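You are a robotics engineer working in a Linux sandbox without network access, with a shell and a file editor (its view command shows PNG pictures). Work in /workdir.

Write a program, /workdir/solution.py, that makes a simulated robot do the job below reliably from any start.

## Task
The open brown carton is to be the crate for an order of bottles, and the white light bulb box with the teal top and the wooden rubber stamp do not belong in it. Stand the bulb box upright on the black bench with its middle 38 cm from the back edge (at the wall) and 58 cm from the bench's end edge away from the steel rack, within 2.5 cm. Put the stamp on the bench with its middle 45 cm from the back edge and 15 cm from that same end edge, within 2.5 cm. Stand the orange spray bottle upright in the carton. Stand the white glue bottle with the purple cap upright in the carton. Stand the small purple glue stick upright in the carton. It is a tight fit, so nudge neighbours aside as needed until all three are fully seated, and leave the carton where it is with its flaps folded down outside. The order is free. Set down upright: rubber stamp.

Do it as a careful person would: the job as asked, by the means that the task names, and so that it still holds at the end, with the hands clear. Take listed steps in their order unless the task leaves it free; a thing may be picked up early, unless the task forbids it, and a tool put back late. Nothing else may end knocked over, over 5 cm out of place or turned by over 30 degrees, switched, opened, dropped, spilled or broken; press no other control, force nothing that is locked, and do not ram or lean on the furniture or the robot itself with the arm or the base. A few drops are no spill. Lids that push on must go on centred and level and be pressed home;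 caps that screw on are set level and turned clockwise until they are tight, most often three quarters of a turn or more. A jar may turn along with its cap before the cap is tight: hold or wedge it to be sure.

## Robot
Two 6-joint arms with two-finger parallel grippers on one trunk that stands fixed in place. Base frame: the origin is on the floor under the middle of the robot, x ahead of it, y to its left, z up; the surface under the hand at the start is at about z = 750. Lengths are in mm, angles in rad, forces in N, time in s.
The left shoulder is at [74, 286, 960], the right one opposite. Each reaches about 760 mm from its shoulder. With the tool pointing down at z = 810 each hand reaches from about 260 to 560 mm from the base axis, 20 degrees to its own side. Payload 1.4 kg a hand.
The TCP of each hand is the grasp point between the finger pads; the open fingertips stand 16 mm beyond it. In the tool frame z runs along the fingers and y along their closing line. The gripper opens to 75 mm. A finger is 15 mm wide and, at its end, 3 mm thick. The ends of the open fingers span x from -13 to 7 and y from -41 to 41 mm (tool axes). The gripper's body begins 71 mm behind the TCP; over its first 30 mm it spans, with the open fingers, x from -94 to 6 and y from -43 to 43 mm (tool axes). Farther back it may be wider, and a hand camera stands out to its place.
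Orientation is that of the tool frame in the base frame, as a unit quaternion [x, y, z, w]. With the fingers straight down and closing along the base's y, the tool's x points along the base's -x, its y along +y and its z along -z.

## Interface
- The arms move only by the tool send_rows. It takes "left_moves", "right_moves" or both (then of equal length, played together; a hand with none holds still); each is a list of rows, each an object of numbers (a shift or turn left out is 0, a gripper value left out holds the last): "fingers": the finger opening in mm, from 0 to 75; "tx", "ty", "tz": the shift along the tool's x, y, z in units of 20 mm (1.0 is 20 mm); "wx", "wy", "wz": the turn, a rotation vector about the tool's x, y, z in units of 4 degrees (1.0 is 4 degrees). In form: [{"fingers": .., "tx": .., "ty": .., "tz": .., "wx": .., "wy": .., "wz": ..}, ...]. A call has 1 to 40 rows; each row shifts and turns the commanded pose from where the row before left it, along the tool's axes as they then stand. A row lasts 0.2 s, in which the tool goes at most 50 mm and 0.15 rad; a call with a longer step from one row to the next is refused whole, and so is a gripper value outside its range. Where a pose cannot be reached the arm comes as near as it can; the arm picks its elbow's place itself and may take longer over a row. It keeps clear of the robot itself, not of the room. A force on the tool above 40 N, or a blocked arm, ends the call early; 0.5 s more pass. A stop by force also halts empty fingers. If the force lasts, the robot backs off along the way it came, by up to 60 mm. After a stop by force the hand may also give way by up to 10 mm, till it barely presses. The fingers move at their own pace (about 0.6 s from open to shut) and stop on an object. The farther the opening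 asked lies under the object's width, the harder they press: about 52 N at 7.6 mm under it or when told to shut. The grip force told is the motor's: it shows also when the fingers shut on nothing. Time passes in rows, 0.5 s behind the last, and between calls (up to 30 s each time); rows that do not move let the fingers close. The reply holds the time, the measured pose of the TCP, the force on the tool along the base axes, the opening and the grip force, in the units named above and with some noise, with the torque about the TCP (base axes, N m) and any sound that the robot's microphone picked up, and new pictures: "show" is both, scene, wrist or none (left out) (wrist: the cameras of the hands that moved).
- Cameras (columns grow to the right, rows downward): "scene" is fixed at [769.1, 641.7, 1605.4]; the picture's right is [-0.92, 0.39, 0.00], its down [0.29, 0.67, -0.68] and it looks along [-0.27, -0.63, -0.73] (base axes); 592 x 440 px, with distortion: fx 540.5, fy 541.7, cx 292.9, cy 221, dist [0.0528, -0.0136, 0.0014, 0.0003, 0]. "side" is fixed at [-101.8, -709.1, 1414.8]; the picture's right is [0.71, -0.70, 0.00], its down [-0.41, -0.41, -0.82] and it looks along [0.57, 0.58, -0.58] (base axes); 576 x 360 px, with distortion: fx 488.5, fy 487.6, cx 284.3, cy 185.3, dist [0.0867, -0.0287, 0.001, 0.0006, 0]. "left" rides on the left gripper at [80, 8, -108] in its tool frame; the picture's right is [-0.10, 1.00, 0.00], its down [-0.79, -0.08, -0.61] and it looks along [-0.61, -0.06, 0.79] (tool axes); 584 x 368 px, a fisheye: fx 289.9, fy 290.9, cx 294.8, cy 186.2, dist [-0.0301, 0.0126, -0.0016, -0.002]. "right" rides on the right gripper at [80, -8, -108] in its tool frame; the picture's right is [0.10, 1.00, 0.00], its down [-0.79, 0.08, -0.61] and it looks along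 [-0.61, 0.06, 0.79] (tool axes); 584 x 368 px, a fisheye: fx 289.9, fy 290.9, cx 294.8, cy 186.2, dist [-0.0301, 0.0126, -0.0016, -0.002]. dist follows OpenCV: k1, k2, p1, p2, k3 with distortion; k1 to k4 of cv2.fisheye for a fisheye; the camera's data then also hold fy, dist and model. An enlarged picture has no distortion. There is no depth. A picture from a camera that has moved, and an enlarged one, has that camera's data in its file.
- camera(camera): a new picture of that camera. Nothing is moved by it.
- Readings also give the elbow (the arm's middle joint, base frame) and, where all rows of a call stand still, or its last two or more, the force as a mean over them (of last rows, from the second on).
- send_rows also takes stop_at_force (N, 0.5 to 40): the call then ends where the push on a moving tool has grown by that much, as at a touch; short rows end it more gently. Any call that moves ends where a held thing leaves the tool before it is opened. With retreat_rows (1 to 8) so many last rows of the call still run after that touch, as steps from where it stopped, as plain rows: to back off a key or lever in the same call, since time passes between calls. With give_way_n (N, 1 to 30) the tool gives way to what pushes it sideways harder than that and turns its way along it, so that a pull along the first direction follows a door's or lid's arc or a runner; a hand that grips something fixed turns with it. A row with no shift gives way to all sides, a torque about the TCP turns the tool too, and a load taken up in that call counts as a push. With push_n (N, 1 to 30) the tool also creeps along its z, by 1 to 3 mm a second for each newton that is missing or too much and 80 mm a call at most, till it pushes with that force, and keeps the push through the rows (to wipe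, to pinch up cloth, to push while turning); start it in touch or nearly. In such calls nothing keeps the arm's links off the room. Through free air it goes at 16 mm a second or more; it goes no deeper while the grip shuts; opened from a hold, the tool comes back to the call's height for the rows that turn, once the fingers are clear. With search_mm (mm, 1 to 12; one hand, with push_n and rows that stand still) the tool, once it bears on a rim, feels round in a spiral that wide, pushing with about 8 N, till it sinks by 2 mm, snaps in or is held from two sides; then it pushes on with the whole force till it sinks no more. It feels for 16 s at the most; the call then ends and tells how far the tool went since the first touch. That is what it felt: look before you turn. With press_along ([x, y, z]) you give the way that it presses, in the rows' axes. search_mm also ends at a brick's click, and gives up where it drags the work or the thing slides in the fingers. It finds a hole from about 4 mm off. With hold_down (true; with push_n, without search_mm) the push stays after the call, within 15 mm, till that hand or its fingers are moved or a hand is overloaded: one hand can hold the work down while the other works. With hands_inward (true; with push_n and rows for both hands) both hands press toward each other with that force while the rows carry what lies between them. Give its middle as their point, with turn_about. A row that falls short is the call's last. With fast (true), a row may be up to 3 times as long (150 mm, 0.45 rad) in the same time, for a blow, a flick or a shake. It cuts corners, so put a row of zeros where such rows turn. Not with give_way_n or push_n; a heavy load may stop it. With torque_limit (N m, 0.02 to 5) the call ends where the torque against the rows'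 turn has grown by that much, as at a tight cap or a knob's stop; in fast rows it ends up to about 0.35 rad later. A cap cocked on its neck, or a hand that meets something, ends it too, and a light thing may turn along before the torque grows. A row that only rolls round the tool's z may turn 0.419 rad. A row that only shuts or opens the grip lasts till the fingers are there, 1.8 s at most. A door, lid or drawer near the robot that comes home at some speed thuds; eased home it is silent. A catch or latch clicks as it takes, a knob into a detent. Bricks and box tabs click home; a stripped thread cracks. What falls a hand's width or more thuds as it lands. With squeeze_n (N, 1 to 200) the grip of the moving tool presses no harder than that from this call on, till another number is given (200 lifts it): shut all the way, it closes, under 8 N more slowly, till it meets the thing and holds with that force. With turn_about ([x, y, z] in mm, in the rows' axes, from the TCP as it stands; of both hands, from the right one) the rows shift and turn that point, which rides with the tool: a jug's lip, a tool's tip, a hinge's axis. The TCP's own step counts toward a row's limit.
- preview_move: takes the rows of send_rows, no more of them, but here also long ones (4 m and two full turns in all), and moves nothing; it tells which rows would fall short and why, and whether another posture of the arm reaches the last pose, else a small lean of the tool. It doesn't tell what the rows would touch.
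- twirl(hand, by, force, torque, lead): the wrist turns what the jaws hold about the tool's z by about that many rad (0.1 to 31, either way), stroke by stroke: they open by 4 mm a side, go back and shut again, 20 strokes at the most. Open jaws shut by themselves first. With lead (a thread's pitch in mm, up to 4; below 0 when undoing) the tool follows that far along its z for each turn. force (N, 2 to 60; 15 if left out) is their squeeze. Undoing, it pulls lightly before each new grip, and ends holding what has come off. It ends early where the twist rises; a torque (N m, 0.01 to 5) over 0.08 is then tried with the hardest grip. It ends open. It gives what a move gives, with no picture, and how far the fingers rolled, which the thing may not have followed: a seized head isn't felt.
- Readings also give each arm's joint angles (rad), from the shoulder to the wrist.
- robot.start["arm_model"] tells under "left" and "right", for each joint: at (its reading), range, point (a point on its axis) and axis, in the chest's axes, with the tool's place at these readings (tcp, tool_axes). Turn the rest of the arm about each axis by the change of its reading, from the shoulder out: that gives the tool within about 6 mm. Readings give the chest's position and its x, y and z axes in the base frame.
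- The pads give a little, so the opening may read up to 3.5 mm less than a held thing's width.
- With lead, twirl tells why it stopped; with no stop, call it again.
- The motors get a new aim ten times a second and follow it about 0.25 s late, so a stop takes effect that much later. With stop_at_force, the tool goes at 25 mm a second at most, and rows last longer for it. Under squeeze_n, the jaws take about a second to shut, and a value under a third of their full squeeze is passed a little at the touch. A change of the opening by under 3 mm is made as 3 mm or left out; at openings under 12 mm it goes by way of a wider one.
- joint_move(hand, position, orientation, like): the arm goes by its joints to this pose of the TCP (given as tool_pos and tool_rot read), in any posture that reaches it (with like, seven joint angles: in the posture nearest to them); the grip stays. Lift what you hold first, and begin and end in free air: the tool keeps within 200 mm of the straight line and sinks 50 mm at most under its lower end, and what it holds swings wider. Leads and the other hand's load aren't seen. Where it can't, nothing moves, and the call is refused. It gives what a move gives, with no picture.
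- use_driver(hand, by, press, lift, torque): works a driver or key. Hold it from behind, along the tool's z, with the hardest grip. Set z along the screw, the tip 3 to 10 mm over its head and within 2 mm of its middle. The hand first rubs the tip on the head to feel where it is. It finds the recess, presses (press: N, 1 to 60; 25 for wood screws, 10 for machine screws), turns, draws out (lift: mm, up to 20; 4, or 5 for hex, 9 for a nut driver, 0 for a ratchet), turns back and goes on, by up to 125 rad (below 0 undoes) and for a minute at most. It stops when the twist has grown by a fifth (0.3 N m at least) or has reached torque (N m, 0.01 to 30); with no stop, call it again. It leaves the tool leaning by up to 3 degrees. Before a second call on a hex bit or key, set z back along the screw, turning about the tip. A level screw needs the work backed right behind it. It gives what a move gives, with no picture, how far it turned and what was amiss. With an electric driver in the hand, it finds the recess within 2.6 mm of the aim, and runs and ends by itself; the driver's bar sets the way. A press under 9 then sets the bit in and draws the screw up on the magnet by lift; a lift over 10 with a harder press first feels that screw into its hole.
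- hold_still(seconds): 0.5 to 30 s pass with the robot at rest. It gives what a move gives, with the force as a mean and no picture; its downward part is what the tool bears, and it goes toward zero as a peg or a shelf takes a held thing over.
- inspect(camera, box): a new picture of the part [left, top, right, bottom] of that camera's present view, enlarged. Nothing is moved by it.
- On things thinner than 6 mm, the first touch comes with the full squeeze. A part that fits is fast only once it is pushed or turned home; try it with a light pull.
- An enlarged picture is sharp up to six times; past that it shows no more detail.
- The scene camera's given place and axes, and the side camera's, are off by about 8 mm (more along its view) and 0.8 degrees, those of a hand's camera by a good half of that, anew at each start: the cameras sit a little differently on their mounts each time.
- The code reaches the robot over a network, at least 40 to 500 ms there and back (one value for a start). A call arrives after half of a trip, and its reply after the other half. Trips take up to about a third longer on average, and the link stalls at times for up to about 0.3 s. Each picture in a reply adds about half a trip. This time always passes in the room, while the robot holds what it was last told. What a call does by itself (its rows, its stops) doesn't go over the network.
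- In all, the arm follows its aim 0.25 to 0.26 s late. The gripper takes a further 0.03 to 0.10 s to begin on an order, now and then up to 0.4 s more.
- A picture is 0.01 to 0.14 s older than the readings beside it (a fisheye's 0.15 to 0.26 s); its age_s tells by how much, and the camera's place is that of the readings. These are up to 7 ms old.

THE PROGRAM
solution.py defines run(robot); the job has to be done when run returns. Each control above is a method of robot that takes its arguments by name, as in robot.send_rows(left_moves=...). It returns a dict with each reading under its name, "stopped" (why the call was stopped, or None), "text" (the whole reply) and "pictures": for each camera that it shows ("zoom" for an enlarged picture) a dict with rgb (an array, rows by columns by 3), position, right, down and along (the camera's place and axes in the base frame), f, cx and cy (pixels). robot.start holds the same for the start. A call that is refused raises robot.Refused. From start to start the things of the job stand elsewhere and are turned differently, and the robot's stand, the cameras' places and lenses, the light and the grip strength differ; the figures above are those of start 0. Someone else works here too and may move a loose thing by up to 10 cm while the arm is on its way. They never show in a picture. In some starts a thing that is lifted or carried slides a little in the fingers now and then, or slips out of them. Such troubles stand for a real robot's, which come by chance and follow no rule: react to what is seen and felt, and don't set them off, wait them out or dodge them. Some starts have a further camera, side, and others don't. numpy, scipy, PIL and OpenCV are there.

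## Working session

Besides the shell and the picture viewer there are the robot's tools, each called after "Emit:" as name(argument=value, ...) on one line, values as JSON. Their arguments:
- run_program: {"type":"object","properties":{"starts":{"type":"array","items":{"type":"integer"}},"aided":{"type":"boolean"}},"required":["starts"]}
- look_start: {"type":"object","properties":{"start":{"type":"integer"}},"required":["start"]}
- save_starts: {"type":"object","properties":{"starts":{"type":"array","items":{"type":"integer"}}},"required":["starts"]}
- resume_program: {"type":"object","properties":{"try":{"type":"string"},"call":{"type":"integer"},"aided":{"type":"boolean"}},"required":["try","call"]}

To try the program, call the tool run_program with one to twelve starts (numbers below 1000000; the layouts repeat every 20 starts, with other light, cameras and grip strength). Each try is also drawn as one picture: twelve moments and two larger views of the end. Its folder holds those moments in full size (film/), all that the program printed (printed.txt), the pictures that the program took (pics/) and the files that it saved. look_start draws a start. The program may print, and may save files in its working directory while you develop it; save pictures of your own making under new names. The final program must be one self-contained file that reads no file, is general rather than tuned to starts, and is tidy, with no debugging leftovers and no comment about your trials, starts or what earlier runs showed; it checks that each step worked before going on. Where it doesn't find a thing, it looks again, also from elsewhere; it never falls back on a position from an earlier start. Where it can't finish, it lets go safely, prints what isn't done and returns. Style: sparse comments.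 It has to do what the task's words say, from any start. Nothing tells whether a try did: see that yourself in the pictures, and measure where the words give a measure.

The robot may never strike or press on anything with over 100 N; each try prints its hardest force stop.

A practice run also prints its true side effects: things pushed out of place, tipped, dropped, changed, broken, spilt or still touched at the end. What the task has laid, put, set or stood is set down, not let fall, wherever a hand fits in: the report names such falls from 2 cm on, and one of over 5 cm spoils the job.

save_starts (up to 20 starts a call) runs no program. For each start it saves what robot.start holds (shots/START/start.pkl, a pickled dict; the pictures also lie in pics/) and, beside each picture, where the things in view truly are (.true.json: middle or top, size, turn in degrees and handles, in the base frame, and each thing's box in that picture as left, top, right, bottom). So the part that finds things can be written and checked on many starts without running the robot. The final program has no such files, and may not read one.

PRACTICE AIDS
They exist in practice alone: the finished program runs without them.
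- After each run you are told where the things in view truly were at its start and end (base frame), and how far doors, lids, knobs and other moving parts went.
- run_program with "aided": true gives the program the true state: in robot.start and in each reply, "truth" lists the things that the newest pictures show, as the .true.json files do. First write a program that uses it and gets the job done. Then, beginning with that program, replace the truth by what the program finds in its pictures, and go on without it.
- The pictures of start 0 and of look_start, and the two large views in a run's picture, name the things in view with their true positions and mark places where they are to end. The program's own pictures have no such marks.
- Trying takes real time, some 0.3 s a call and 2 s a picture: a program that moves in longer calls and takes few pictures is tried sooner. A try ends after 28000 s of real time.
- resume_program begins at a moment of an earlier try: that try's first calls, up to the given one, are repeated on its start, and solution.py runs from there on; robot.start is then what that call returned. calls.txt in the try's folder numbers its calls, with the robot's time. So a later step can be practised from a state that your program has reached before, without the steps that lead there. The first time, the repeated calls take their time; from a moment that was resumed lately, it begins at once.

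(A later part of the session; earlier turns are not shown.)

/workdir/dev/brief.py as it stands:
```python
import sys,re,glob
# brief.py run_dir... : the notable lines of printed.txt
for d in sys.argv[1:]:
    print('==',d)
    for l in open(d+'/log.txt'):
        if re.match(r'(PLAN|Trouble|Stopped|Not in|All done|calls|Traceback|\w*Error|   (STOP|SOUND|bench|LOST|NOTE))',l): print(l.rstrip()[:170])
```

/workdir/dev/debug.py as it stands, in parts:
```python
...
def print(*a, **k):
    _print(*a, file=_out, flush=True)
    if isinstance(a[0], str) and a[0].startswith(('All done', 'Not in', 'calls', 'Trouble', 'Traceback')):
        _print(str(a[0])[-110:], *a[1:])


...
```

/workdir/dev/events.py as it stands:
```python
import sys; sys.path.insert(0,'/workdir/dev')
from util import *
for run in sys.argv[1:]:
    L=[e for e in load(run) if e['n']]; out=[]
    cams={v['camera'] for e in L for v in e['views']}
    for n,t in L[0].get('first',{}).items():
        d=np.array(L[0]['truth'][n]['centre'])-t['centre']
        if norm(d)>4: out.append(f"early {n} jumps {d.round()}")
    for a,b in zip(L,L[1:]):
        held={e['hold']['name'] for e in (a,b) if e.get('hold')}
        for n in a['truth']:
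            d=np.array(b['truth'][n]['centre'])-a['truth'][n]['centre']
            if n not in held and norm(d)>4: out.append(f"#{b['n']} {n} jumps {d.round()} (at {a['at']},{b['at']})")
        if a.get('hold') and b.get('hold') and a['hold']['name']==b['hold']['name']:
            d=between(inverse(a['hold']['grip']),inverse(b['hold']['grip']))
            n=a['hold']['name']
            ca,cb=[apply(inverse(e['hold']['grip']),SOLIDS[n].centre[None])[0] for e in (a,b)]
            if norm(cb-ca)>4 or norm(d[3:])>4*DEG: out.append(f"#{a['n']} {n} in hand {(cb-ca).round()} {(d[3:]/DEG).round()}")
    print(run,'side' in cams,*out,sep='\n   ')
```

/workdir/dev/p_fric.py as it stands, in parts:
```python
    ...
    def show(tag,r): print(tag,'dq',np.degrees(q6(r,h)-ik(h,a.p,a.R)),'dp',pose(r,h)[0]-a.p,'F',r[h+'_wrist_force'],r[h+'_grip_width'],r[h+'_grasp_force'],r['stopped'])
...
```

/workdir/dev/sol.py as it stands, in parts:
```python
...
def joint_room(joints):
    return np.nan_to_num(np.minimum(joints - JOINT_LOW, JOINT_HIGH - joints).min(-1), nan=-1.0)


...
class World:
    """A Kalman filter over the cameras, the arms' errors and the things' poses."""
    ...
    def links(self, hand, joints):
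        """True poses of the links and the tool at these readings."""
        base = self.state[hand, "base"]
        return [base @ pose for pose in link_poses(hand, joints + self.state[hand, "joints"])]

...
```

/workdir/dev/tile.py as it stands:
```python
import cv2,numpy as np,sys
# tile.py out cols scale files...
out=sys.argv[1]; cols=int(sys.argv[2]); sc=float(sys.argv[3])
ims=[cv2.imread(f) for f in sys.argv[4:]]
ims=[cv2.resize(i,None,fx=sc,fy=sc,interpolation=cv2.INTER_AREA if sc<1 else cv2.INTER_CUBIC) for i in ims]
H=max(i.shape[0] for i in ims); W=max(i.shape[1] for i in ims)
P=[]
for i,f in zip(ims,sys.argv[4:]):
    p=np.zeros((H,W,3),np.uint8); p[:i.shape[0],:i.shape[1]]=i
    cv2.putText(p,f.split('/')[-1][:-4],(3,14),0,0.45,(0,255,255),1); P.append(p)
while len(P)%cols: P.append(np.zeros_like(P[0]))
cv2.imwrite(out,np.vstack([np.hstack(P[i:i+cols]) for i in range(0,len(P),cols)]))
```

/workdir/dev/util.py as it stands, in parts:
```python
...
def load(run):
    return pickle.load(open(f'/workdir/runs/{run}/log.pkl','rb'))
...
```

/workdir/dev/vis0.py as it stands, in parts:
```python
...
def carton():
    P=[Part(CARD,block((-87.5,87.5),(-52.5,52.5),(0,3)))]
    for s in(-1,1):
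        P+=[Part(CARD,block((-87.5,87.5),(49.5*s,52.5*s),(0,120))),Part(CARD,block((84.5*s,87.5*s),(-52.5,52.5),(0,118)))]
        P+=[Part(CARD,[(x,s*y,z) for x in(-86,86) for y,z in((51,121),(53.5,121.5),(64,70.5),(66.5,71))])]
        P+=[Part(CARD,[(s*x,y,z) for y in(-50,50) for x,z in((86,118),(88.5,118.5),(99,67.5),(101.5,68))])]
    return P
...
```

Emit:
run_program(starts=[44,66,49,58,59,50,51,52,54,55,56,57], aided=true)

```text
start 44: the program ran to its end; ended at 573 s after 268 calls; force stops 0; side effects: none; picture: runs/011_start44/film.png
truly, at the start (base frame, mm): light bulb box middle [452.0, -28.0, 808.0], turned -90.0 degrees; black bench top top [760.0, -10.0, 750.0], turned -90.0 degrees; rubber stamp middle [501.0, 21.0, 792.0], turned -90.0 degrees; small spray bottle middle [453.0, 244.0, 862.0], turned 71.0 degrees; order carton top [480.0, 0.0, 754.0], turned -45.0 degrees; glue bottle middle [357.0, -296.0, 837.0], turned 138.0 degrees; glue stick middle [568.0, -132.0, 798.0], turned 86.0 degrees; small spray bottle trigger middle [443.0, 215.0, 930.0], turned to -0.0 degrees (shut 0.0, open 20.0); order carton left flap middle [439.0, 41.0, 846.0], turned to 255.0 degrees (shut 0.0, open 125.0); order carton front flap middle [414.0, -66.0, 843.0], turned to 255.0 degrees (shut 0.0, open 125.0); order carton middle [480.0, 0.0, 810.0], turned -45.0 degrees; order carton back flap middle [546.0, 66.0, 843.0], turned to 255.0 degrees (shut 0.0, open 125.0); order carton right flap middle [521.0, -41.0, 846.0], turned to 255.0 degrees (shut 0.0, open 125.0)
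truly, at the end (base frame, mm): light bulb box middle [671.0, -181.0, 805.0], turned -163.0 degrees; black bench top top [760.0, -10.0, 750.0], turned -90.0 degrees; rubber stamp middle [600.0, 247.0, 789.0], turned -90.0 degrees; small spray bottle middle [493.0, 25.0, 866.0], turned 30.0 degrees; order carton top [480.0, 0.0, 754.0], turned -45.0 degrees; glue bottle middle [443.0, -37.0, 841.0], turned 135.0 degrees; glue stick middle [491.0, -29.0, 802.0], turned -3.0 degrees; order carton front flap middle [414.0, -66.0, 843.0], turned to 255.0 degrees (shut 0.0, open 125.0)
truly, parts that move: small spray bottle trigger turns from 0 (shut) to 20 (open) degrees: -0 at the start, -0 to -0 on the way, -0 at the end; order carton left flap turns from 0 (shut) to 125 (open) degrees: 255 at the start, 255 to 255 on the way, 255 at the end; order carton front flap turns from 0 (shut) to 125 (open) degrees: 255 at the start, 255 to 255 on the way, 255 at the end; order carton back flap turns from 0 (shut) to 125 (open) degrees: 255 at the start, 255 to 255 on the way, 255 at the end; order carton right flap turns from 0 (shut) to 125 (open) degrees: 255 at the start, 255 to 255 on the way, 255 at the end; tape dispenser hub spring slides from 0 (shut) to 3 (open) mm: 1.1 at the start, 1.1 to 1.1 on the way, 1.1 at the end; tape dispenser guard turns from 10 (shut) to 80 (open) degrees: 0 at the start, 0 to 0 on the way, 0 at the end
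All done.
calls 268 pics 152 t 573 cpu 43

start 66: the program ran to its end; ended at 656 s after 347 calls; force stops 0; side effects: none; picture: runs/011_start66/film.png
truly, at the start (base frame, mm): light bulb box middle [452.0, 22.0, 808.0], turned -90.0 degrees; black bench top top [760.0, 40.0, 750.0], turned -90.0 degrees; rubber stamp middle [501.0, 71.0, 792.0], turned -90.0 degrees; small spray bottle middle [417.0, 294.0, 862.0], turned -84.0 degrees; glue bottle middle [341.0, -243.0, 837.0], turned 177.0 degrees; glue stick middle [684.0, -242.0, 798.0], turned -89.0 degrees; order carton left flap middle [439.0, 91.0, 846.0], turned to 255.0 degrees (shut 0.0, open 125.0); order carton front flap middle [414.0, -16.0, 843.0], turned to 255.0 degrees (shut 0.0, open 125.0); small spray bottle trigger middle [414.0, 325.0, 930.0], turned to -0.0 degrees (shut 0.0, open 20.0); order carton middle [480.0, 50.0, 810.0], turned -45.0 degrees; order carton right flap middle [521.0, 9.0, 846.0], turned to 255.0 degrees (shut 0.0, open 125.0); order carton back flap middle [546.0, 116.0, 843.0], turned to 255.0 degrees (shut 0.0, open 125.0)
truly, at the end (base frame, mm): light bulb box middle [670.0, -131.0, 805.0], turned -75.0 degrees; black bench top top [760.0, 40.0, 750.0], turned -90.0 degrees; rubber stamp middle [604.0, 300.0, 789.0], turned -61.0 degrees; small spray bottle middle [516.0, 75.0, 866.0], turned -180.0 degrees; glue bottle middle [445.0, 25.0, 841.0], turned -90.0 degrees; glue stick middle [490.0, 26.0, 802.0], turned -165.0 degrees; order carton left flap middle [439.0, 91.0, 846.0], turned to 255.0 degrees (shut 0.0, open 125.0)
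truly, parts that move: order carton left flap turns from 0 (shut) to 125 (open) degrees: 255 at the start, 255 to 255 on the way, 255 at the end; order carton front flap turns from 0 (shut) to 125 (open) degrees: 255 at the start, 255 to 255 on the way, 255 at the end; small spray bottle trigger turns from 0 (shut) to 20 (open) degrees: -0 at the start, -0 to -0 on the way, -0 at the end; order carton right flap turns from 0 (shut) to 125 (open) degrees: 255 at the start, 255 to 255 on the way, 255 at the end; order carton back flap turns from 0 (shut) to 125 (open) degrees: 255 at the start, 255 to 255 on the way, 255 at the end; tape dispenser hub spring slides from 0 (shut) to 3 (open) mm: 1.1 at the start, 1.1 to 1.1 on the way, 1.1 at the end; tape dispenser guard turns from 10 (shut) to 80 (open) degrees: 0 at the start, 0 to 0 on the way, 0 at the end
All done.
calls 347 pics 211 t 656 cpu 69

start 49: the program ran to its end; ended at 814 s after 501 calls; force stops 0; side effects: none; picture: runs/011_start49/film.png
truly, at the start (base frame, mm): light bulb box middle [502.0, -78.0, 808.0], turned -90.0 degrees; black bench top top [810.0, -60.0, 750.0], turned -90.0 degrees; rubber stamp middle [551.0, -29.0, 792.0], turned -90.0 degrees; small spray bottle middle [457.0, 148.0, 862.0], turned -66.0 degrees; glue bottle middle [426.0, -308.0, 837.0], turned 144.0 degrees; glue stick middle [743.0, -291.0, 798.0], turned -148.0 degrees; small spray bottle trigger middle [444.0, 176.0, 930.0], turned to -0.0 degrees (shut 0.0, open 20.0); order carton front flap middle [464.0, -116.0, 843.0], turned to 255.0 degrees (shut 0.0, open 125.0); order carton left flap middle [489.0, -9.0, 846.0], turned to 255.0 degrees (shut 0.0, open 125.0); order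 carton right flap middle [571.0, -91.0, 846.0], turned to 255.0 degrees (shut 0.0, open 125.0); order carton middle [530.0, -50.0, 810.0], turned -45.0 degrees; order carton back flap middle [596.0, 16.0, 843.0], turned to 255.0 degrees (shut 0.0, open 125.0)
truly, at the end (base frame, mm): light bulb box middle [714.0, -232.0, 805.0], turned 180.0 degrees; black bench top top [810.0, -60.0, 750.0], turned -90.0 degrees; rubber stamp middle [650.0, 197.0, 789.0], turned -91.0 degrees; small spray bottle middle [549.0, -16.0, 866.0], turned -15.0 degrees; glue bottle middle [494.0, -84.0, 841.0], turned 122.0 degrees; glue stick middle [542.0, -70.0, 802.0], turned 167.0 degrees; order carton front flap middle [461.0, -118.0, 843.0], turned to 255.0 degrees (shut 0.0, open 125.0)
truly, parts that move: small spray bottle trigger turns from 0 (shut) to 20 (open) degrees: -0 at the start, -0 to -0 on the way, -0 at the end; order carton front flap turns from 0 (shut) to 125 (open) degrees: 255 at the start, 255 to 255 on the way, 255 at the end; order carton left flap turns from 0 (shut) to 125 (open) degrees: 255 at the start, 255 to 255 on the way, 255 at the end; order carton right flap turns from 0 (shut) to 125 (open) degrees: 255 at the start, 255 to 255 on the way, 255 at the end; order carton back flap turns from 0 (shut) to 125 (open) degrees: 255 at the start, 255 to 255 on the way, 255 at the end; tape dispenser hub spring slides from 0 (shut) to 3 (open) mm: 1.1 at the start, 1.1 to 1.1 on the way, 1.1 at the end; tape dispenser guard turns from 10 (shut) to 80 (open) degrees: 0 at the start, 0 to 0 on the way, 0 at the end
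Trouble: the rubber stamp has moved.
Trouble: the rubber stamp has moved.
Trouble: the hand was held up.
All done.
calls 501 pics 309 t 814 cpu 94

start 58: the program ran to its end; ended at 616 s after 346 calls; force stops 0; side effects: none; picture: runs/011_start58/film.png
truly, at the start (base frame, mm): light bulb box middle [502.0, -28.0, 808.0], turned -90.0 degrees; black bench top top [810.0, -10.0, 750.0], turned -90.0 degrees; rubber stamp middle [551.0, 21.0, 792.0], turned -90.0 degrees; small spray bottle middle [361.0, 273.0, 862.0], turned -116.0 degrees; order carton top [530.0, 0.0, 754.0], turned -45.0 degrees; glue bottle middle [504.0, -284.0, 837.0], turned -177.0 degrees; glue stick middle [572.0, -143.0, 798.0], turned -20.0 degrees; small spray bottle trigger middle [374.0, 300.0, 930.0], turned to -0.0 degrees (shut 0.0, open 20.0); order carton front flap middle [464.0, -66.0, 843.0], turned to 255.0 degrees (shut 0.0, open 125.0); order carton left flap middle [489.0, 41.0, 846.0], turned to 255.0 degrees (shut 0.0, open 125.0); order carton right flap middle [571.0, -41.0, 846.0], turned to 255.0 degrees (shut 0.0, open 125.0); order carton middle [530.0, 0.0, 810.0], turned -45.0 degrees; order carton back flap middle [596.0, 66.0, 843.0], turned to 255.0 degrees (shut 0.0, open 125.0)
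truly, at the end (base frame, mm): light bulb box middle [717.0, -179.0, 805.0], turned -165.0 degrees; black bench top top [810.0, -10.0, 750.0], turned -90.0 degrees; rubber stamp middle [649.0, 251.0, 789.0], turned -60.0 degrees; small spray bottle middle [507.0, -43.0, 866.0], turned 121.0 degrees; glue bottle middle [551.0, 35.0, 841.0], turned -150.0 degrees; glue stick middle [556.0, -17.0, 802.0], turned -81.0 degrees; small spray bottle trigger middle [523.0, -69.0, 934.0], turned to -0.0 degrees (shut 0.0, open 20.0); order carton front flap middle [467.0, -70.0, 843.0], turned to 255.0 degrees (shut 0.0, open 125.0)
truly, parts that move: small spray bottle trigger turns from 0 (shut) to 20 (open) degrees: -0 at the start, -0 to -0 on the way, -0 at the end; order carton front flap turns from 0 (shut) to 125 (open) degrees: 255 at the start, 255 to 255 on the way, 255 at the end; order carton left flap turns from 0 (shut) to 125 (open) degrees: 255 at the start, 255 to 255 on the way, 255 at the end; order carton right flap turns from 0 (shut) to 125 (open) degrees: 255 at the start, 255 to 255 on the way, 255 at the end; order carton back flap turns from 0 (shut) to 125 (open) degrees: 255 at the start, 255 to 255 on the way, 255 at the end; tape dispenser hub spring slides from 0 (shut) to 3 (open) mm: 1.1 at the start, 1.1 to 1.1 on the way, 1.1 at the end; tape dispenser guard turns from 10 (shut) to 80 (open) degrees: 0 at the start, 0 to 0 on the way, 0 at the end
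All done.
calls 346 pics 194 t 615 cpu 50

start 59: the program ran to its end; ended at 652 s after 347 calls; force stops 0; side effects: stamp tipped; picture: runs/011_start59/film.png
truly, at the start (base frame, mm): light bulb box middle [502.0, 22.0, 808.0], turned -90.0 degrees; black bench top top [810.0, 40.0, 750.0], turned -90.0 degrees; rubber stamp middle [551.0, 71.0, 792.0], turned -90.0 degrees; small spray bottle middle [517.0, 360.0, 862.0], turned -161.0 degrees; glue bottle middle [424.0, -238.0, 837.0], turned -98.0 degrees; glue stick middle [643.0, -154.0, 798.0], turned -168.0 degrees; order carton front flap middle [464.0, -16.0, 843.0], turned to 255.0 degrees (shut 0.0, open 125.0); order carton left flap middle [489.0, 91.0, 846.0], turned to 255.0 degrees (shut 0.0, open 125.0); order carton right flap middle [571.0, 9.0, 846.0], turned to 255.0 degrees (shut 0.0, open 125.0); order carton middle [530.0, 50.0, 810.0], turned -45.0 degrees; small spray bottle trigger middle [546.0, 370.0, 930.0], turned to -0.0 degrees (shut 0.0, open 20.0); order carton back flap middle [596.0, 116.0, 843.0], turned to 255.0 degrees (shut 0.0, open 125.0)
truly, at the end (base frame, mm): light bulb box middle [718.0, -125.0, 805.0], turned -165.0 degrees; black bench top top [810.0, 40.0, 750.0], turned -90.0 degrees; rubber stamp middle [584.0, 208.0, 766.0], turned -31.0 degrees; small spray bottle middle [568.0, 78.0, 866.0], turned -179.0 degrees; glue bottle middle [495.0, 16.0, 841.0], turned -60.0 degrees; glue stick middle [542.0, 25.0, 802.0], turned -174.0 degrees; order carton left flap middle [489.0, 91.0, 846.0], turned to 255.0 degrees (shut 0.0, open 125.0)
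truly, parts that move: order carton front flap turns from 0 (shut) to 125 (open) degrees: 255 at the start, 255 to 255 on the way, 255 at the end; order carton left flap turns from 0 (shut) to 125 (open) degrees: 255 at the start, 255 to 255 on the way, 255 at the end; order carton right flap turns from 0 (shut) to 125 (open) degrees: 255 at the start, 255 to 255 on the way, 255 at the end; small spray bottle trigger turns from 0 (shut) to 20 (open) degrees: -0 at the start, -0 to -0 on the way, -0 at the end; order carton back flap turns from 0 (shut) to 125 (open) degrees: 255 at the start, 255 to 255 on the way, 255 at the end; tape dispenser hub spring slides from 0 (shut) to 3 (open) mm: 1.1 at the start, 1.1 to 1.1 on the way, 1.1 at the end; tape dispenser guard turns from 10 (shut) to 80 (open) degrees: 0 at the start, 0 to 0 on the way, 0 at the end
Trouble: the hand was held up.
uble: stopped in row 12 (left hand): the held thing left the tool; the commanded pose is now the measured one.
Not in place: rubber stamp.
calls 347 pics 197 t 652 cpu 84

start 50: the program ran to its end; ended at 478 s after 288 calls; force stops 0; side effects: none; picture: runs/011_start50/film.png
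truly, at the start (base frame, mm): light bulb box middle [352.0, -28.0, 808.0], turned -90.0 degrees; black bench top top [660.0, -10.0, 750.0], turned -90.0 degrees; rubber stamp middle [401.0, 21.0, 792.0], turned -90.0 degrees; small spray bottle middle [368.0, 186.0, 862.0], turned 67.0 degrees; glue bottle middle [250.0, -317.0, 837.0], turned -136.0 degrees; glue stick middle [429.0, -303.0, 798.0], turned 31.0 degrees; order carton left flap middle [339.0, 41.0, 846.0], turned to 255.0 degrees (shut 0.0, open 125.0); small spray bottle trigger middle [356.0, 158.0, 930.0], turned to -0.0 degrees (shut 0.0, open 20.0); order carton front flap middle [314.0, -66.0, 843.0], turned to 255.0 degrees (shut 0.0, open 125.0); order carton right flap middle [421.0, -41.0, 846.0], turned to 255.0 degrees (shut 0.0, open 125.0); order carton middle [380.0, 0.0, 810.0], turned -45.0 degrees; order carton back flap middle [446.0, 66.0, 843.0], turned to 255.0 degrees (shut 0.0, open 125.0); sponge middle [490.0, -465.0, 766.0]
truly, at the end (base frame, mm): light bulb box middle [562.0, -180.0, 805.0], turned -165.0 degrees; black bench top top [660.0, -10.0, 750.0], turned -90.0 degrees; rubber stamp middle [499.0, 250.0, 789.0], turned -76.0 degrees; small spray bottle middle [353.0, -33.0, 866.0], turned 90.0 degrees; glue bottle middle [411.0, 38.0, 841.0], turned -44.0 degrees; glue stick middle [406.0, -15.0, 802.0], turned -95.0 degrees; small spray bottle trigger middle [353.0, -64.0, 934.0], turned to -0.0 degrees (shut 0.0, open 20.0); order carton front flap middle [313.0, -67.0, 843.0], turned to 255.0 degrees (shut 0.0, open 125.0); sponge middle [490.0, -465.0, 766.0]; order carton left flap middle [337.0, 40.0, 846.0], turned to 254.6 degrees (shut 0.0,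 open 125.0); order carton right flap middle [420.0, -41.0, 846.0], turned to 255.0 degrees (shut 0.0, open 125.0); order carton back flap middle [444.0, 66.0, 843.0], turned to 255.0 degrees (shut 0.0, open 125.0)
truly, parts that move: order carton left flap turns from 0 (shut) to 125 (open) degrees: 255 at the start, 254.6 to 255 on the way, 254.6 at the end; small spray bottle trigger turns from 0 (shut) to 20 (open) degrees: -0 at the start, -0 to -0 on the way, -0 at the end; order carton front flap turns from 0 (shut) to 125 (open) degrees: 255 at the start, 255 to 255 on the way, 255 at the end; order carton right flap turns from 0 (shut) to 125 (open) degrees: 255 at the start, 255 to 255 on the way, 255 at the end; order carton back flap turns from 0 (shut) to 125 (open) degrees: 255 at the start, 255 to 255 on the way, 255 at the end; tape dispenser hub spring slides from 0 (shut) to 3 (open) mm: 1.1 at the start, 1.1 to 1.1 on the way, 1.1 at the end; tape dispenser guard turns from 10 (shut) to 80 (open) degrees: 0 at the start, 0 to 0 on the way, 0 at the end; tape dispenser roller turns from 0 (shut) to 360 (open) degrees: -0 at the start, -0 to -0 on the way, -0 at the end
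All done.
calls 288 pics 178 t 477 cpu 50

start 51: the program ran to its end; ended at 454 s after 263 calls; force stops 0; side effects: none; picture: runs/011_start51/film.png
truly, at the start (base frame, mm): light bulb box middle [352.0, 22.0, 808.0], turned -90.0 degrees; black bench top top [660.0, 40.0, 750.0], turned -90.0 degrees; rubber stamp middle [401.0, 71.0, 792.0], turned -90.0 degrees; small spray bottle middle [401.0, 244.0, 862.0], turned -34.0 degrees; order carton top [380.0, 50.0, 754.0], turned -45.0 degrees; glue bottle middle [392.0, -284.0, 837.0], turned -167.0 degrees; glue stick middle [412.0, -107.0, 798.0], turned -59.0 degrees; small spray bottle trigger middle [375.0, 261.0, 930.0], turned to -0.0 degrees (shut 0.0, open 20.0); order carton front flap middle [314.0, -16.0, 843.0], turned to 255.0 degrees (shut 0.0, open 125.0); order carton left flap middle [339.0, 91.0, 846.0], turned to 255.0 degrees (shut 0.0, open 125.0); order carton back flap middle [446.0, 116.0, 843.0], turned to 255.0 degrees (shut 0.0, open 125.0); order carton right flap middle [421.0, 9.0, 846.0], turned to 255.0 degrees (shut 0.0, open 125.0); order carton middle [380.0, 50.0, 810.0], turned -45.0 degrees
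truly, at the end (base frame, mm): light bulb box middle [565.0, -128.0, 805.0], turned -75.0 degrees; black bench top top [660.0, 40.0, 750.0], turned -90.0 degrees; rubber stamp middle [500.0, 301.0, 789.0], turned -75.0 degrees; small spray bottle middle [357.0, 32.0, 866.0], turned -90.0 degrees; glue bottle middle [412.0, 85.0, 841.0], turned 166.0 degrees; glue stick middle [406.0, 40.0, 802.0], turned -27.0 degrees; small spray bottle trigger middle [357.0, 62.0, 934.0], turned to -0.0 degrees (shut 0.0, open 20.0); order carton left flap middle [339.0, 91.0, 846.0], turned to 255.0 degrees (shut 0.0, open 125.0); sponge middle [490.0, -415.0, 766.0]; order carton back flap middle [446.0, 115.0, 843.0], turned to 255.0 degrees (shut 0.0, open 125.0); order carton front flap middle [314.0, -16.0, 843.0], turned to 255.0 degrees (shut 0.0, open 125.0)
truly, parts that move: small spray bottle trigger turns from 0 (shut) to 20 (open) degrees: -0 at the start, -0 to -0 on the way, -0 at the end; order carton front flap turns from 0 (shut) to 125 (open) degrees: 255 at the start, 255 to 255 on the way, 255 at the end; order carton left flap turns from 0 (shut) to 125 (open) degrees: 255 at the start, 255 to 255 on the way, 255 at the end; order carton back flap turns from 0 (shut) to 125 (open) degrees: 255 at the start, 255 to 255 on the way, 255 at the end; order carton right flap turns from 0 (shut) to 125 (open) degrees: 255 at the start, 255 to 255 on the way, 255 at the end; tape dispenser hub spring slides from 0 (shut) to 3 (open) mm: 1.1 at the start, 1.1 to 1.1 on the way, 1.1 at the end; tape dispenser guard turns from 10 (shut) to 80 (open) degrees: 0 at the start, 0 to 0 on the way, 0 at the end
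All done.
calls 263 pics 150 t 453 cpu 46

start 52: the program ran to its end; ended at 320 s after 179 calls; force stops 0; side effects: none; picture: runs/011_start52/film.png
truly, at the start (base frame, mm): light bulb box middle [402.0, -78.0, 808.0], turned -90.0 degrees; black bench top top [710.0, -60.0, 750.0], turned -90.0 degrees; rubber stamp middle [451.0, -29.0, 792.0], turned -90.0 degrees; small spray bottle middle [323.0, 241.0, 862.0], turned -103.0 degrees; glue bottle middle [434.0, -415.0, 837.0], turned -42.0 degrees; glue stick middle [510.0, -432.0, 798.0], turned -125.0 degrees; order carton front flap middle [364.0, -116.0, 843.0], turned to 255.0 degrees (shut 0.0, open 125.0); order carton left flap middle [389.0, -9.0, 846.0], turned to 255.0 degrees (shut 0.0, open 125.0); small spray bottle trigger middle [330.0, 271.0, 930.0], turned to -0.0 degrees (shut 0.0, open 20.0); order carton right flap middle [471.0, -91.0, 846.0], turned to 255.0 degrees (shut 0.0, open 125.0); order carton middle [430.0, -50.0, 810.0], turned -45.0 degrees; order carton back flap middle [496.0, 16.0, 843.0], turned to 255.0 degrees (shut 0.0, open 125.0); sponge middle [540.0, -515.0, 766.0]
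truly, at the end (base frame, mm): light bulb box middle [610.0, -228.0, 805.0], turned -74.0 degrees; black bench top top [710.0, -60.0, 750.0], turned -90.0 degrees; rubber stamp middle [451.0, -27.0, 792.0], turned -90.0 degrees; small spray bottle middle [323.0, 241.0, 862.0], turned -103.0 degrees; glue bottle middle [434.0, -415.0, 837.0], turned -42.0 degrees; glue stick middle [510.0, -432.0, 798.0], turned -125.0 degrees; small spray bottle trigger middle [330.0, 271.0, 930.0], turned to -0.0 degrees (shut 0.0, open 20.0); order carton front flap middle [364.0, -116.0, 843.0], turned to 255.0 degrees (shut 0.0, open 125.0); order carton right flap middle [471.0, -91.0, 846.0], turned to 255.0 degrees (shut 0.0, open 125.0); order carton left flap middle [389.0, -9.0, 846.0], turned to 255.0 degrees (shut 0.0, open 125.0)
truly, parts that move: order carton front flap turns from 0 (shut) to 125 (open) degrees: 255 at the start, 255 to 255 on the way, 255 at the end; order carton left flap turns from 0 (shut) to 125 (open) degrees: 255 at the start, 255 to 255 on the way, 255 at the end; small spray bottle trigger turns from 0 (shut) to 20 (open) degrees: -0 at the start, -0 to -0 on the way, -0 at the end; order carton right flap turns from 0 (shut) to 125 (open) degrees: 255 at the start, 255 to 255 on the way, 255 at the end; order carton back flap turns from 0 (shut) to 125 (open) degrees: 255 at the start, 255 to 255 on the way, 255 at the end; tape dispenser hub spring slides from 0 (shut) to 3 (open) mm: 1.1 at the start, 1.1 to 1.1 on the way, 1.1 at the end
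Trouble: there is no clear way for the arm.
Trouble: there is no clear way for the arm.
Trouble: there is no clear way for the arm.
Trouble: there is no clear way for the arm.
Trouble: there is no clear way for the arm.
Trouble: there is no clear way for the arm.
Trouble: there is no clear way for the arm.
Trouble: there is no clear way for the arm.
Trouble: there is no clear way for the arm.
Trouble: there is no clear way for the arm.
Trouble: there is no clear way for the arm.
Trouble: there is no clear way for the arm.
Trouble: there is no clear way for the arm.
Trouble: there is no clear way for the arm.
Trouble: there is no clear way for the arm.
Trouble: there is no clear way for the arm.
Trouble: there is no clear way for the arm.
Trouble: there is no clear way for the arm.
Trouble: there is no clear way for the arm.
Trouble: there is no clear way for the arm.
Not in place: rubber stamp, glue stick, glue bottle, spray bottle.
calls 179 pics 120 t 320 cpu 66

start 54: the program ran to its end; ended at 480 s after 264 calls; force stops 0; side effects: none; picture: runs/011_start54/film.png
truly, at the start (base frame, mm): light bulb box middle [402.0, -28.0, 808.0], turned -90.0 degrees; black bench top top [710.0, -10.0, 750.0], turned -90.0 degrees; rubber stamp middle [451.0, 21.0, 792.0], turned -90.0 degrees; small spray bottle middle [317.0, 258.0, 862.0], turned 161.0 degrees; order carton top [430.0, 0.0, 754.0], turned -45.0 degrees; glue bottle middle [286.0, -220.0, 837.0], turned -61.0 degrees; glue stick middle [489.0, -163.0, 798.0], turned -74.0 degrees; small spray bottle trigger middle [346.0, 249.0, 930.0], turned to -0.0 degrees (shut 0.0, open 20.0); order carton left flap middle [389.0, 41.0, 846.0], turned to 255.0 degrees (shut 0.0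, open 125.0); order carton back flap middle [496.0, 66.0, 843.0], turned to 255.0 degrees (shut 0.0, open 125.0); order carton front flap middle [364.0, -66.0, 843.0], turned to 255.0 degrees (shut 0.0, open 125.0); order carton middle [430.0, 0.0, 810.0], turned -45.0 degrees; order carton right flap middle [471.0, -41.0, 846.0], turned to 255.0 degrees (shut 0.0, open 125.0); sponge middle [540.0, -465.0, 766.0]
truly, at the end (base frame, mm): light bulb box middle [618.0, -178.0, 805.0], turned -75.0 degrees; black bench top top [710.0, -10.0, 750.0], turned -90.0 degrees; rubber stamp middle [553.0, 249.0, 789.0], turned -60.0 degrees; small spray bottle middle [463.0, 27.0, 866.0], turned -180.0 degrees; glue bottle middle [398.0, -34.0, 841.0], turned -60.0 degrees; glue stick middle [443.0, -24.0, 802.0], turned 52.0 degrees; order carton front flap middle [364.0, -66.0, 843.0], turned to 255.0 degrees (shut 0.0, open 125.0); order carton left flap middle [389.0, 41.0, 846.0], turned to 255.0 degrees (shut 0.0, open 125.0); sponge middle [540.0, -465.0, 766.0]; order carton right flap middle [471.0, -41.0, 846.0], turned to 255.0 degrees (shut 0.0, open 125.0)
truly, parts that move: small spray bottle trigger turns from 0 (shut) to 20 (open) degrees: -0 at the start, -0 to -0 on the way, -0 at the end; order carton left flap turns from 0 (shut) to 125 (open) degrees: 255 at the start, 255 to 255 on the way, 255 at the end; order carton back flap turns from 0 (shut) to 125 (open) degrees: 255 at the start, 255 to 255 on the way, 255 at the end; order carton front flap turns from 0 (shut) to 125 (open) degrees: 255 at the start, 255 to 255 on the way, 255 at the end; order carton right flap turns from 0 (shut) to 125 (open) degrees: 255 at the start, 255 to 255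 on the way, 255 at the end; tape dispenser hub spring slides from 0 (shut) to 3 (open) mm: 1.1 at the start, 1.1 to 1.1 on the way, 1.1 at the end; tape dispenser guard turns from 10 (shut) to 80 (open) degrees: 0 at the start, 0 to 0 on the way, 0 at the end
All done.
calls 264 pics 153 t 480 cpu 43

start 55: the program ran to its end; ended at 507 s after 282 calls; force stops 0; side effects: none; picture: runs/011_start55/film.png
truly, at the start (base frame, mm): light bulb box middle [302.0, -78.0, 808.0], turned -90.0 degrees; black bench top top [610.0, -60.0, 750.0], turned -90.0 degrees; rubber stamp middle [351.0, -29.0, 792.0], turned -90.0 degrees; small spray bottle middle [263.0, 175.0, 862.0], turned 173.0 degrees; order carton top [330.0, -50.0, 754.0], turned -45.0 degrees; glue bottle middle [268.0, -330.0, 837.0], turned 112.0 degrees; glue stick middle [400.0, -206.0, 798.0], turned -157.0 degrees; small spray bottle trigger middle [294.0, 172.0, 930.0], turned to -0.0 degrees (shut 0.0, open 20.0); order carton left flap middle [289.0, -9.0, 846.0], turned to 255.0 degrees (shut 0.0, open 125.0); order carton front flap middle [264.0, -116.0, 843.0], turned to 255.0 degrees (shut 0.0, open 125.0); order carton back flap middle [396.0, 16.0, 843.0], turned to 255.0 degrees (shut 0.0, open 125.0); order carton right flap middle [371.0, -91.0, 846.0], turned to 255.0 degrees (shut 0.0, open 125.0); order carton middle [330.0, -50.0, 810.0], turned -45.0 degrees; sponge middle [440.0, -515.0, 766.0]
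truly, at the end (base frame, mm): light bulb box middle [516.0, -230.0, 805.0], turned -90.0 degrees; black bench top top [610.0, -60.0, 750.0], turned -90.0 degrees; rubber stamp middle [451.0, 200.0, 789.0], turned -60.0 degrees; small spray bottle middle [304.0, -83.0, 866.0], turned 90.0 degrees; glue bottle middle [359.0, -16.0, 841.0], turned 165.0 degrees; glue stick middle [355.0, -66.0, 802.0], turned 41.0 degrees; small spray bottle trigger middle [304.0, -114.0, 934.0], turned to -0.0 degrees (shut 0.0, open 20.0); order carton front flap middle [264.0, -116.0, 843.0], turned to 255.0 degrees (shut 0.0, open 125.0); order carton right flap middle [371.0, -91.0, 846.0], turned to 255.0 degrees (shut 0.0, open 125.0); sponge middle [440.0, -515.0, 766.0]; order carton left flap middle [289.0, -9.0, 846.0], turned to 255.0 degrees (shut 0.0, open 125.0); order carton middle [330.0, -50.0, 810.0], turned -45.0 degrees; order carton back flap middle [396.0, 16.0, 843.0], turned to 255.0 degrees (shut 0.0, open 125.0)
truly, parts that move: small spray bottle trigger turns from 0 (shut) to 20 (open) degrees: -0 at the start, -0 to -0 on the way, -0 at the end; order carton left flap turns from 0 (shut) to 125 (open) degrees: 255 at the start, 255 to 255 on the way, 255 at the end; order carton front flap turns from 0 (shut) to 125 (open) degrees: 255 at the start, 255 to 255 on the way, 255 at the end; order carton back flap turns from 0 (shut) to 125 (open) degrees: 255 at the start, 255 to 255 on the way, 255 at the end; order carton right flap turns from 0 (shut) to 125 (open) degrees: 255 at the start, 255 to 255 on the way, 255 at the end; tape dispenser hub spring slides from 0 (shut) to 3 (open) mm: 1.1 at the start, 1.1 to 1.1 on the way, 1.1 at the end;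 tape dispenser guard turns from 10 (shut) to 80 (open) degrees: 0 at the start, 0 to 0 on the way, 0 at the end
All done.
calls 282 pics 178 t 506 cpu 45

start 56: the program ran to its end; ended at 483 s after 290 calls; force stops 0; side effects: none; picture: runs/011_start56/film.png
truly, at the start (base frame, mm): light bulb box middle [402.0, -128.0, 808.0], turned -90.0 degrees; black bench top top [710.0, -110.0, 750.0], turned -90.0 degrees; rubber stamp middle [451.0, -79.0, 792.0], turned -90.0 degrees; small spray bottle middle [282.0, 157.0, 862.0], turned 167.0 degrees; glue bottle middle [372.0, -270.0, 837.0], turned 30.0 degrees; glue stick middle [482.0, -249.0, 798.0], turned -28.0 degrees; small spray bottle trigger middle [312.0, 150.0, 930.0], turned to -0.0 degrees (shut 0.0, open 20.0); order carton left flap middle [389.0, -59.0, 846.0], turned to 255.0 degrees (shut 0.0, open 125.0); order carton front flap middle [364.0, -166.0, 843.0], turned to 255.0 degrees (shut 0.0, open 125.0); order carton right flap middle [471.0, -141.0, 846.0], turned to 255.0 degrees (shut 0.0, open 125.0); order carton back flap middle [496.0, -34.0, 843.0], turned to 255.0 degrees (shut 0.0, open 125.0); order carton middle [430.0, -100.0, 810.0], turned -45.0 degrees
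truly, at the end (base frame, mm): light bulb box middle [623.0, -277.0, 805.0], turned -90.0 degrees; black bench top top [710.0, -110.0, 750.0], turned -90.0 degrees; rubber stamp middle [556.0, 151.0, 789.0], turned -45.0 degrees; small spray bottle middle [465.0, -77.0, 866.0], turned -180.0 degrees; glue bottle middle [398.0, -135.0, 841.0], turned 120.0 degrees; glue stick middle [446.0, -126.0, 802.0], turned 48.0 degrees; order carton front flap middle [365.0, -166.0, 843.0], turned to 255.0 degrees (shut 0.0, open 125.0); order carton right flap middle [471.0, -141.0, 846.0], turned to 255.0 degrees (shut 0.0, open 125.0); small spray bottle trigger middle [496.0, -76.0, 934.0], turned to -0.0 degrees (shut 0.0, open 20.0); order carton left flap middle [389.0, -59.0, 846.0], turned to 255.0 degrees (shut 0.0, open 125.0); order carton middle [430.0, -100.0, 810.0], turned -45.0 degrees
truly, parts that move: small spray bottle trigger turns from 0 (shut) to 20 (open) degrees: -0 at the start, -0 to -0 on the way, -0 at the end; order carton left flap turns from 0 (shut) to 125 (open) degrees: 255 at the start, 255 to 255 on the way, 255 at the end; order carton front flap turns from 0 (shut) to 125 (open) degrees: 255 at the start, 255 to 255 on the way, 255 at the end; order carton right flap turns from 0 (shut) to 125 (open) degrees: 255 at the start, 255 to 255 on the way, 255 at the end; order carton back flap turns from 0 (shut) to 125 (open) degrees: 255 at the start, 255 to 255 on the way, 255 at the end; tape dispenser hub spring slides from 0 (shut) to 3 (open) mm: 1.1 at the start, 1.1 to 1.1 on the way, 1.1 at the end; tape dispenser guard turns from 10 (shut) to 80 (open) degrees: 0 at the start, 0 to 0 on the way, 0 at the end
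All done.
calls 290 pics 181 t 483 cpu 45

start 57: the program ran to its end; ended at 445 s after 255 calls; force stops 0; side effects: none; picture: runs/011_start57/film.png
truly, at the start (base frame, mm): light bulb box middle [402.0, 22.0, 808.0], turned -90.0 degrees; black bench top top [710.0, 40.0, 750.0], turned -90.0 degrees; rubber stamp middle [451.0, 71.0, 792.0], turned -90.0 degrees; small spray bottle middle [368.0, 284.0, 862.0], turned 35.0 degrees; glue bottle middle [256.0, -130.0, 837.0], turned -112.0 degrees; glue stick middle [552.0, -146.0, 798.0], turned -103.0 degrees; small spray bottle trigger middle [343.0, 266.0, 930.0], turned to -0.0 degrees (shut 0.0, open 20.0); order carton front flap middle [364.0, -16.0, 843.0], turned to 255.0 degrees (shut 0.0, open 125.0); order carton left flap middle [389.0, 91.0, 846.0], turned to 255.0 degrees (shut 0.0, open 125.0); order carton back flap middle [496.0, 116.0, 843.0], turned to 255.0 degrees (shut 0.0, open 125.0); order carton middle [430.0, 50.0, 810.0], turned -45.0 degrees; order carton right flap middle [471.0, 9.0, 846.0], turned to 255.0 degrees (shut 0.0, open 125.0)
truly, at the end (base frame, mm): light bulb box middle [618.0, -131.0, 805.0], turned -76.0 degrees; black bench top top [710.0, 40.0, 750.0], turned -90.0 degrees; rubber stamp middle [546.0, 300.0, 789.0], turned -89.0 degrees; small spray bottle middle [403.0, 29.0, 866.0], turned -76.0 degrees; glue bottle middle [463.0, 84.0, 841.0], turned -29.0 degrees; glue stick middle [452.0, 38.0, 802.0], turned -131.0 degrees; small spray bottle trigger middle [396.0, 59.0, 934.0], turned to -0.0 degrees (shut 0.0, open 20.0); order carton left flap middle [390.0, 89.0, 846.0], turned to 255.0 degrees (shut 0.0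, open 125.0); order carton back flap middle [497.0, 114.0, 843.0], turned to 255.0 degrees (shut 0.0, open 125.0); order carton front flap middle [365.0, -18.0, 843.0], turned to 255.0 degrees (shut 0.0, open 125.0); sponge middle [540.0, -415.0, 766.0]
truly, parts that move: small spray bottle trigger turns from 0 (shut) to 20 (open) degrees: -0 at the start, -0 to -0 on the way, -0 at the end; order carton front flap turns from 0 (shut) to 125 (open) degrees: 255 at the start, 255 to 255 on the way, 255 at the end; order carton left flap turns from 0 (shut) to 125 (open) degrees: 255 at the start, 255 to 255 on the way, 255 at the end; order carton back flap turns from 0 (shut) to 125 (open) degrees: 255 at the start, 255 to 255 on the way, 255 at the end; order carton right flap turns from 0 (shut) to 125 (open) degrees: 255 at the start, 255 to 255 on the way, 255 at the end; tape dispenser guard turns from 10 (shut) to 80 (open) degrees: 0 at the start, 0 to 0 on the way, 0 at the end; tape dispenser roller turns from 0 (shut) to 360 (open) degrees: -0 at the start, -0 to -0 on the way, -0 at the end
All done.
calls 255 pics 150 t 444 cpu 42
```

```bash
cd /workdir; cat > dev/show.sh <<'E'
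#!/bin/sh
# show.sh run from to : compact log
sed -n "$2,$3p" /workdir/runs/$1/log.txt | sed 's/carton@.*off \[[^]]*\] *//; s/np.float64//g; s/bias .*//; s/'"'"'//g' | cut -c1-${4:-170}
E
chmod +x dev/show.sh; grep -h "NOTE cameras" runs/011_*/log.txt | cut -c16- | sort | uniq -c; python dev/brief.py runs/011_start{49,59,52} | uniq | cut -c1-130 | head -60; python dev/events.py $(cd runs; ls -d 011_*) | paste -sd' ' | sed 's/011_/\n/g; s/   */ /g'
```

```text
      6  ['scene', 'right', 'left', 'side'] ['scene', 'right', 'left', 'side']
      6  ['scene', 'right', 'left', 'side'] ['scene', 'right', 'left']
== runs/011_start49
   NOTE cameras ['scene', 'right', 'left', 'side'] ['scene', 'right', 'left', 'side']
   bench 566.0 399.0 -0.25 scores 35.5 26.7
PLAN box right parks 4.8 9.4 tilt 15 [  0.   0. 103.] [ 562. -277.  750.] 0
PLAN stamp right parks 8.8 5.1 tilt 20 [-3. -1. 70.] [383.  23. 750.] 0
Trouble: the rubber stamp has moved.
PLAN stamp right parks 14.9 5.2 tilt 20 [-1. -0. 66.] [ 382. -187.  750.] 0
Trouble: the rubber stamp has moved.
PLAN stamp left  15.7 0.9 tilt 30 [-1.  4. 69.] [644. 192. 750.] 0
Trouble: the hand was held up.
PLAN stamp left  1.0 0.9 tilt 40 [ 0.  0. 62.] [644. 192. 750.] 0
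PLAN stick right parks 0.6 5.8 tilt 56 [ 0.  0. 76.] [ 681. -368.  750.] 0
PLAN stick right  0.4 2.4 tilt 40 [ 0.  0. 76.] [533. -81. 753.] 0
PLAN box right  5.2 2.4 tilt 40 [ -0. -12. 103.] [ 712. -238.  750.] 0
PLAN glue right  0.4 1.5 tilt 32 [  0.   2. 144.] [491. -95. 753.] 0
PLAN spray left  0.5 3.5 tilt 50 [  0.   0. 209.] [556. -24. 753.] 0
All done.
calls 501 pics 309 t 814 cpu 94
== runs/011_start59
   NOTE cameras ['scene', 'right', 'left', 'side'] ['scene', 'right', 'left']
   bench 565.9999999999999 405.0 0.75 scores 33.6 21.3
PLAN box left parks 4.7 4.5 tilt 25 [ 6.  0. 98.] [407. 232. 750.] 0
PLAN stamp left  3.3 1.6 tilt 25 [ 0.  0. 62.] [636. 315. 750.] 0
   NOTE no leeway 22.7 16
Trouble: the hand was held up.
   STOP stopped in row 12 (left hand): the held thing left the tool; the commanded pose is now the measured one stopped in row 12 
Trouble: stopped in row 12 (left hand): the held thing left the tool; the commanded pose is now the measured one.
PLAN box right  1.4 0.8 tilt 55 [ 0.  6. 88.] [ 712. -114.  750.] 0
PLAN stick right parks 0.5 6.0 tilt 56 [ 0.  0. 76.] [407. 202. 750.] 0
PLAN stick left  0.4 3.8 tilt 40 [ 0.  0. 76.] [541.  37. 753.] 0
PLAN glue right  0.4 1.7 tilt 40 [ -1.   2. 143.] [490.  25. 753.] 0
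PLAN spray left  0.4 2.2 tilt 45 [  0.   0. 209.] [549.  85. 753.] 0
Not in place: rubber stamp.
calls 347 pics 197 t 652 cpu 84
== runs/011_start52
   NOTE cameras ['scene', 'right', 'left', 'side'] ['scene', 'right', 'left', 'side']
   bench 563.0 402.0 0.0 scores 35.7 24.0
PLAN box right  4.5 0.8 tilt 25 [ 6.  0. 98.] [ 600. -224.  750.] 0
PLAN stamp left  2.1 0.9 tilt 20 [ 0.  0. 62.] [530. 206. 750.] 0
Trouble: there is no clear way for the arm.
Not in place: rubber stamp, glue stick, glue bottle, spray bottle.
calls 179 pics 120 t 320 cpu 66

start44 False #15 stamp in hand [-2. -2. -1.] [19. -2. 39.] 
start49 True #6 carton jumps [-3. -3. 0.] (at box,box) #23 stamp in hand [ 3. -1. -3.] [-27. -0. -48.] 
start50 True #15 stamp in hand [-0. -1. 0.] [-15. -0. -45.] #38 glue in hand [ 3. -0. 4.] [ 1. -0. 1.] #39 glue in hand [ 4. -0. 5.] [0. 0. 1.] #49 spray in hand [4. 0. 5.] [1. 1. 0.] 
start51 False 
start52 True #15 stamp in hand [ 1. 1. -0.] [-1. -1. -4.] 
start54 False #15 stamp in hand [1. 0. 4.] [ 0. -1. -4.] 
start55 True 
start56 True 
start57 False #15 stamp in hand [ 3. 1. -1.] [-12. -4. -33.] #16 stamp in hand [-1. -1. 2.] [-2. 2. -4.] #24 stick in hand [ 6. -0. 6.] [-0. -3. -0.] 
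start58 False #5 box jumps [ 2. -4. 0.] (at box,box) #15 stamp in hand [ 0. -1. 0.] [-2. -1. -4.] 
start59 False #7 box in hand [2. 0. 5.] [ 0. -0. 0.] 
start66 True #15 stamp in hand [ 0. -0. -0.] [-44. 1. -96.] #56 spray in hand [-4. -0. -1.] [ 0. -1. -1.]
```

```bash
cd /workdir && n=$(grep -n "PLAN stamp" runs/011_start59/log.txt | head -1 | cut -d: -f1); dev/show.sh 011_start59 $n $((n+62)) 150 | grep -v "^   look"
```

```text
PLAN stamp left  3.3 1.6 tilt 25 [ 0.  0. 62.] [636. 315. 750.] 0
   #12 call 82 t=211 | stamp [ 0.1  0.3 -0.6] y2 l0.3/0
   glide miss [0.9 1.  0.6] 
   #13 call 86 t=215 | stamp [ 0.6  0.2 -0.7] y4 l0.3/0
   glide miss [2.4 0.9 0.6] 
   #14 call 90 t=218 | stamp [ 0.4 -0.6 -0.7] y4 l0.3/0
   shut 29.7
   held 0.68
   held or [(0.69), (0.7), (0.69), (0.69)]
   #15 call 96 t=227 | stamp [-0.7 -1.2 -0.7] y3 l6.8/6
   held 0.68
   held or [(0.65), (0.62), (0.65), (0.65)]
   #16 call 100 t=235 | stamp [-1.2  2.9 -3.2] y1 l21.7/21
   glide miss [-0.5 -1.6  4.1] 
   held 0.72
   held or [(0.62), (0.62), (0.69), (0.69)]
   #17 call 107 t=253 | stamp [-1.5  0.7 -1.5] y-1 l1.2/0
   NOTE no leeway 22.7 16
   held 0.72
   held or [(0.64), (0.63), (0.66), (0.66)]
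   #18 call 109 t=253 | stamp [-1.5  0.9 -1.6] y-1 l1.3/0
   held 0.67
   held or [(0.67), (0.61), (0.67), (0.67)]
   #19 call 112 t=260 | stamp [-0.7 -0.6 -1.1] y-1 l10.9/10
   glide miss [8.  0.3 7.5] 
Trouble: the hand was held up.
   held 0.73
   held or [(0.72), (0.71), (0.73), (0.73)]
   #20 call 118 t=272 | stamp [-1.6  0.5 -1.9] y-0 l1.4/3
   STOP stopped in row 12 (left hand): the held thing left the tool; the commanded pose is now the measured one stopped in row 12 (left hand): the hel
Trouble: stopped in row 12 (left hand): the held thing left the tool; the commanded pose is now the measured one.
   guess stamp [609. 264. 750.] 152 0 share 0.19 score 0.02
   guess stamp [609. 264. 750.] 152 0 share 0.3 score 0.07
   guess stamp [592. 253. 766.] -22 90 share 0.95 score 0.72
   guess stamp [574. 235. 750.] 90 0 share 0.39 score 0.15
   guess stamp [575. 235. 750.] 45 0 share 0.35 score 0.14
   guess stamp [571. 266. 766.] 0 90 share 0.29 score 0.05
   guess stamp [579. 241. 750.] 135 0 share 0.28 score 0.09
   guess stamp [554. 257. 766.] 68 90 share 0.37 score 0.11
   guess stamp [577. 189. 766.] 180 90 share 0.41 score 0.04
   guess stamp [552. 212. 766.] 112 90 share 0.4 score 0.1
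   #21 call 122 t=276 | stamp [-0.6  0.4 -1.7] y1 l94.1/89
   #22 call 127 t=290 | box [-0.6 -0.5  0.4] y0 l0.2/0 | stamp [ 0.4  0.9 -2. ] y1 l92.7/89 | stick [ 1.3  0.5 -0.1] y0 l0.5/0 | glue [ 1.9 -1.7  0.4]
PLAN box right  1.4 0.8 tilt 55 [ 0.  6. 88.] [ 712. -114.  750.] 0
   #23 call 132 t=304 | box [-0.9  0.3  0.4] y1 l0.2/0
   glide miss [1.3 1.3 2.2] 
   #24 call 135 t=308 | box [-1.3  0.2  0.4] y1 l0.2/0
   glide miss [-0.8 -0.8 -1.8] 
   #25 call 141 t=314 | box [-1.5  0.4  0.4] y1 l0.2/0
```

```bash
cd /workdir && cat > /tmp/a.py <<'E'
import sys; sys.path.insert(0,'dev')
from util import *
L=load('011_start59')
for e in L:
    if 14<=e['n']<=22:
        v=e['views'][0]; w=World(e['after']); j=v['joints']['left']; T=w.links('left',j)[-1]
        print(e['n'],j,'room',round(joint_room(j),2),'tool',T[:3,3].round(),'dir',T[:3,2],'stamp',w.state['stamp'][:3,3].round(),e['truth']['stamp']['centre'],'box',e['truth']['box']['centre'])
E
python /tmp/a.py; python dev/tile.py /tmp/t.png 2 0.7 runs/011_start59/look0{16,17,19,20,21,22}.jpg
```

```text
14 [ 0.43  0.96  1.08  0.68  1.41 -0.41] room 0.66 tool [544.  79. 814.] dir [ 0.28 -0.3  -0.91] stamp [547.  78. 899.] [551.0, 71.0, 792.0] box [414.0, 222.0, 805.0]
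15 [ 0.43  0.76  0.88  0.96  1.41 -0.41] room 0.46 tool [541.  80. 959.] dir [ 0.37 -0.34 -0.86] stamp [636. 316. 902.] [549.0, 72.0, 937.0] box [414.0, 222.0, 805.0]
16 [0.   0.56 1.33 0.43 1.65 0.12] room 0.91 tool [614. 316. 959.] dir [ 0.71  0.08 -0.7 ] stamp [636. 316. 762.] [628.0, 304.0, 941.0] box [414.0, 222.0, 805.0]
17 [0.01 1.22 0.54 0.94 1.68 0.18] room 0.12 tool [637. 316. 823.] dir [ 0.4   0.11 -0.91] stamp [637. 317. 762.] [643.0, 307.0, 802.0] box [414.0, 222.0, 805.0]
18 [0.01 1.22 0.54 0.94 1.68 0.18] room 0.12 tool [637. 316. 823.] dir [ 0.4   0.11 -0.91] stamp [616. 263. 893.] [643.0, 307.0, 802.0] box [414.0, 222.0, 805.0]
19 [0.11 0.76 0.94 0.85 1.72 0.28] room 0.52 tool [606. 264. 954.] dir [ 0.55  0.09 -0.83] stamp [608. 264. 759.] [616.0, 256.0, 933.0] box [414.0, 222.0, 805.0]
20 [0.1  1.1  0.78 0.88 1.72 0.29] room 0.36 tool [610. 264. 819.] dir [ 0.36  0.11 -0.93] stamp [609. 264. 750.] [616.0, 255.0, 799.0] box [414.0, 222.0, 805.0]
21 [0.11 1.09 0.59 1.05 1.72 0.29] room 0.17 tool [614. 263. 872.] dir [ 0.38  0.11 -0.92] stamp [597. 251. 767.] [584.0, 208.0, 766.0] box [414.0, 222.0, 805.0]
22 [-0.69 -0.71  2.    1.37  0.88 -1.79] room 0.16 tool [ 241.  366. 1082.] dir [ 0.67 -0.27 -0.69] stamp [597. 252. 766.] [584.0, 208.0, 766.0] box [414.0, 222.0, 805.0]
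```

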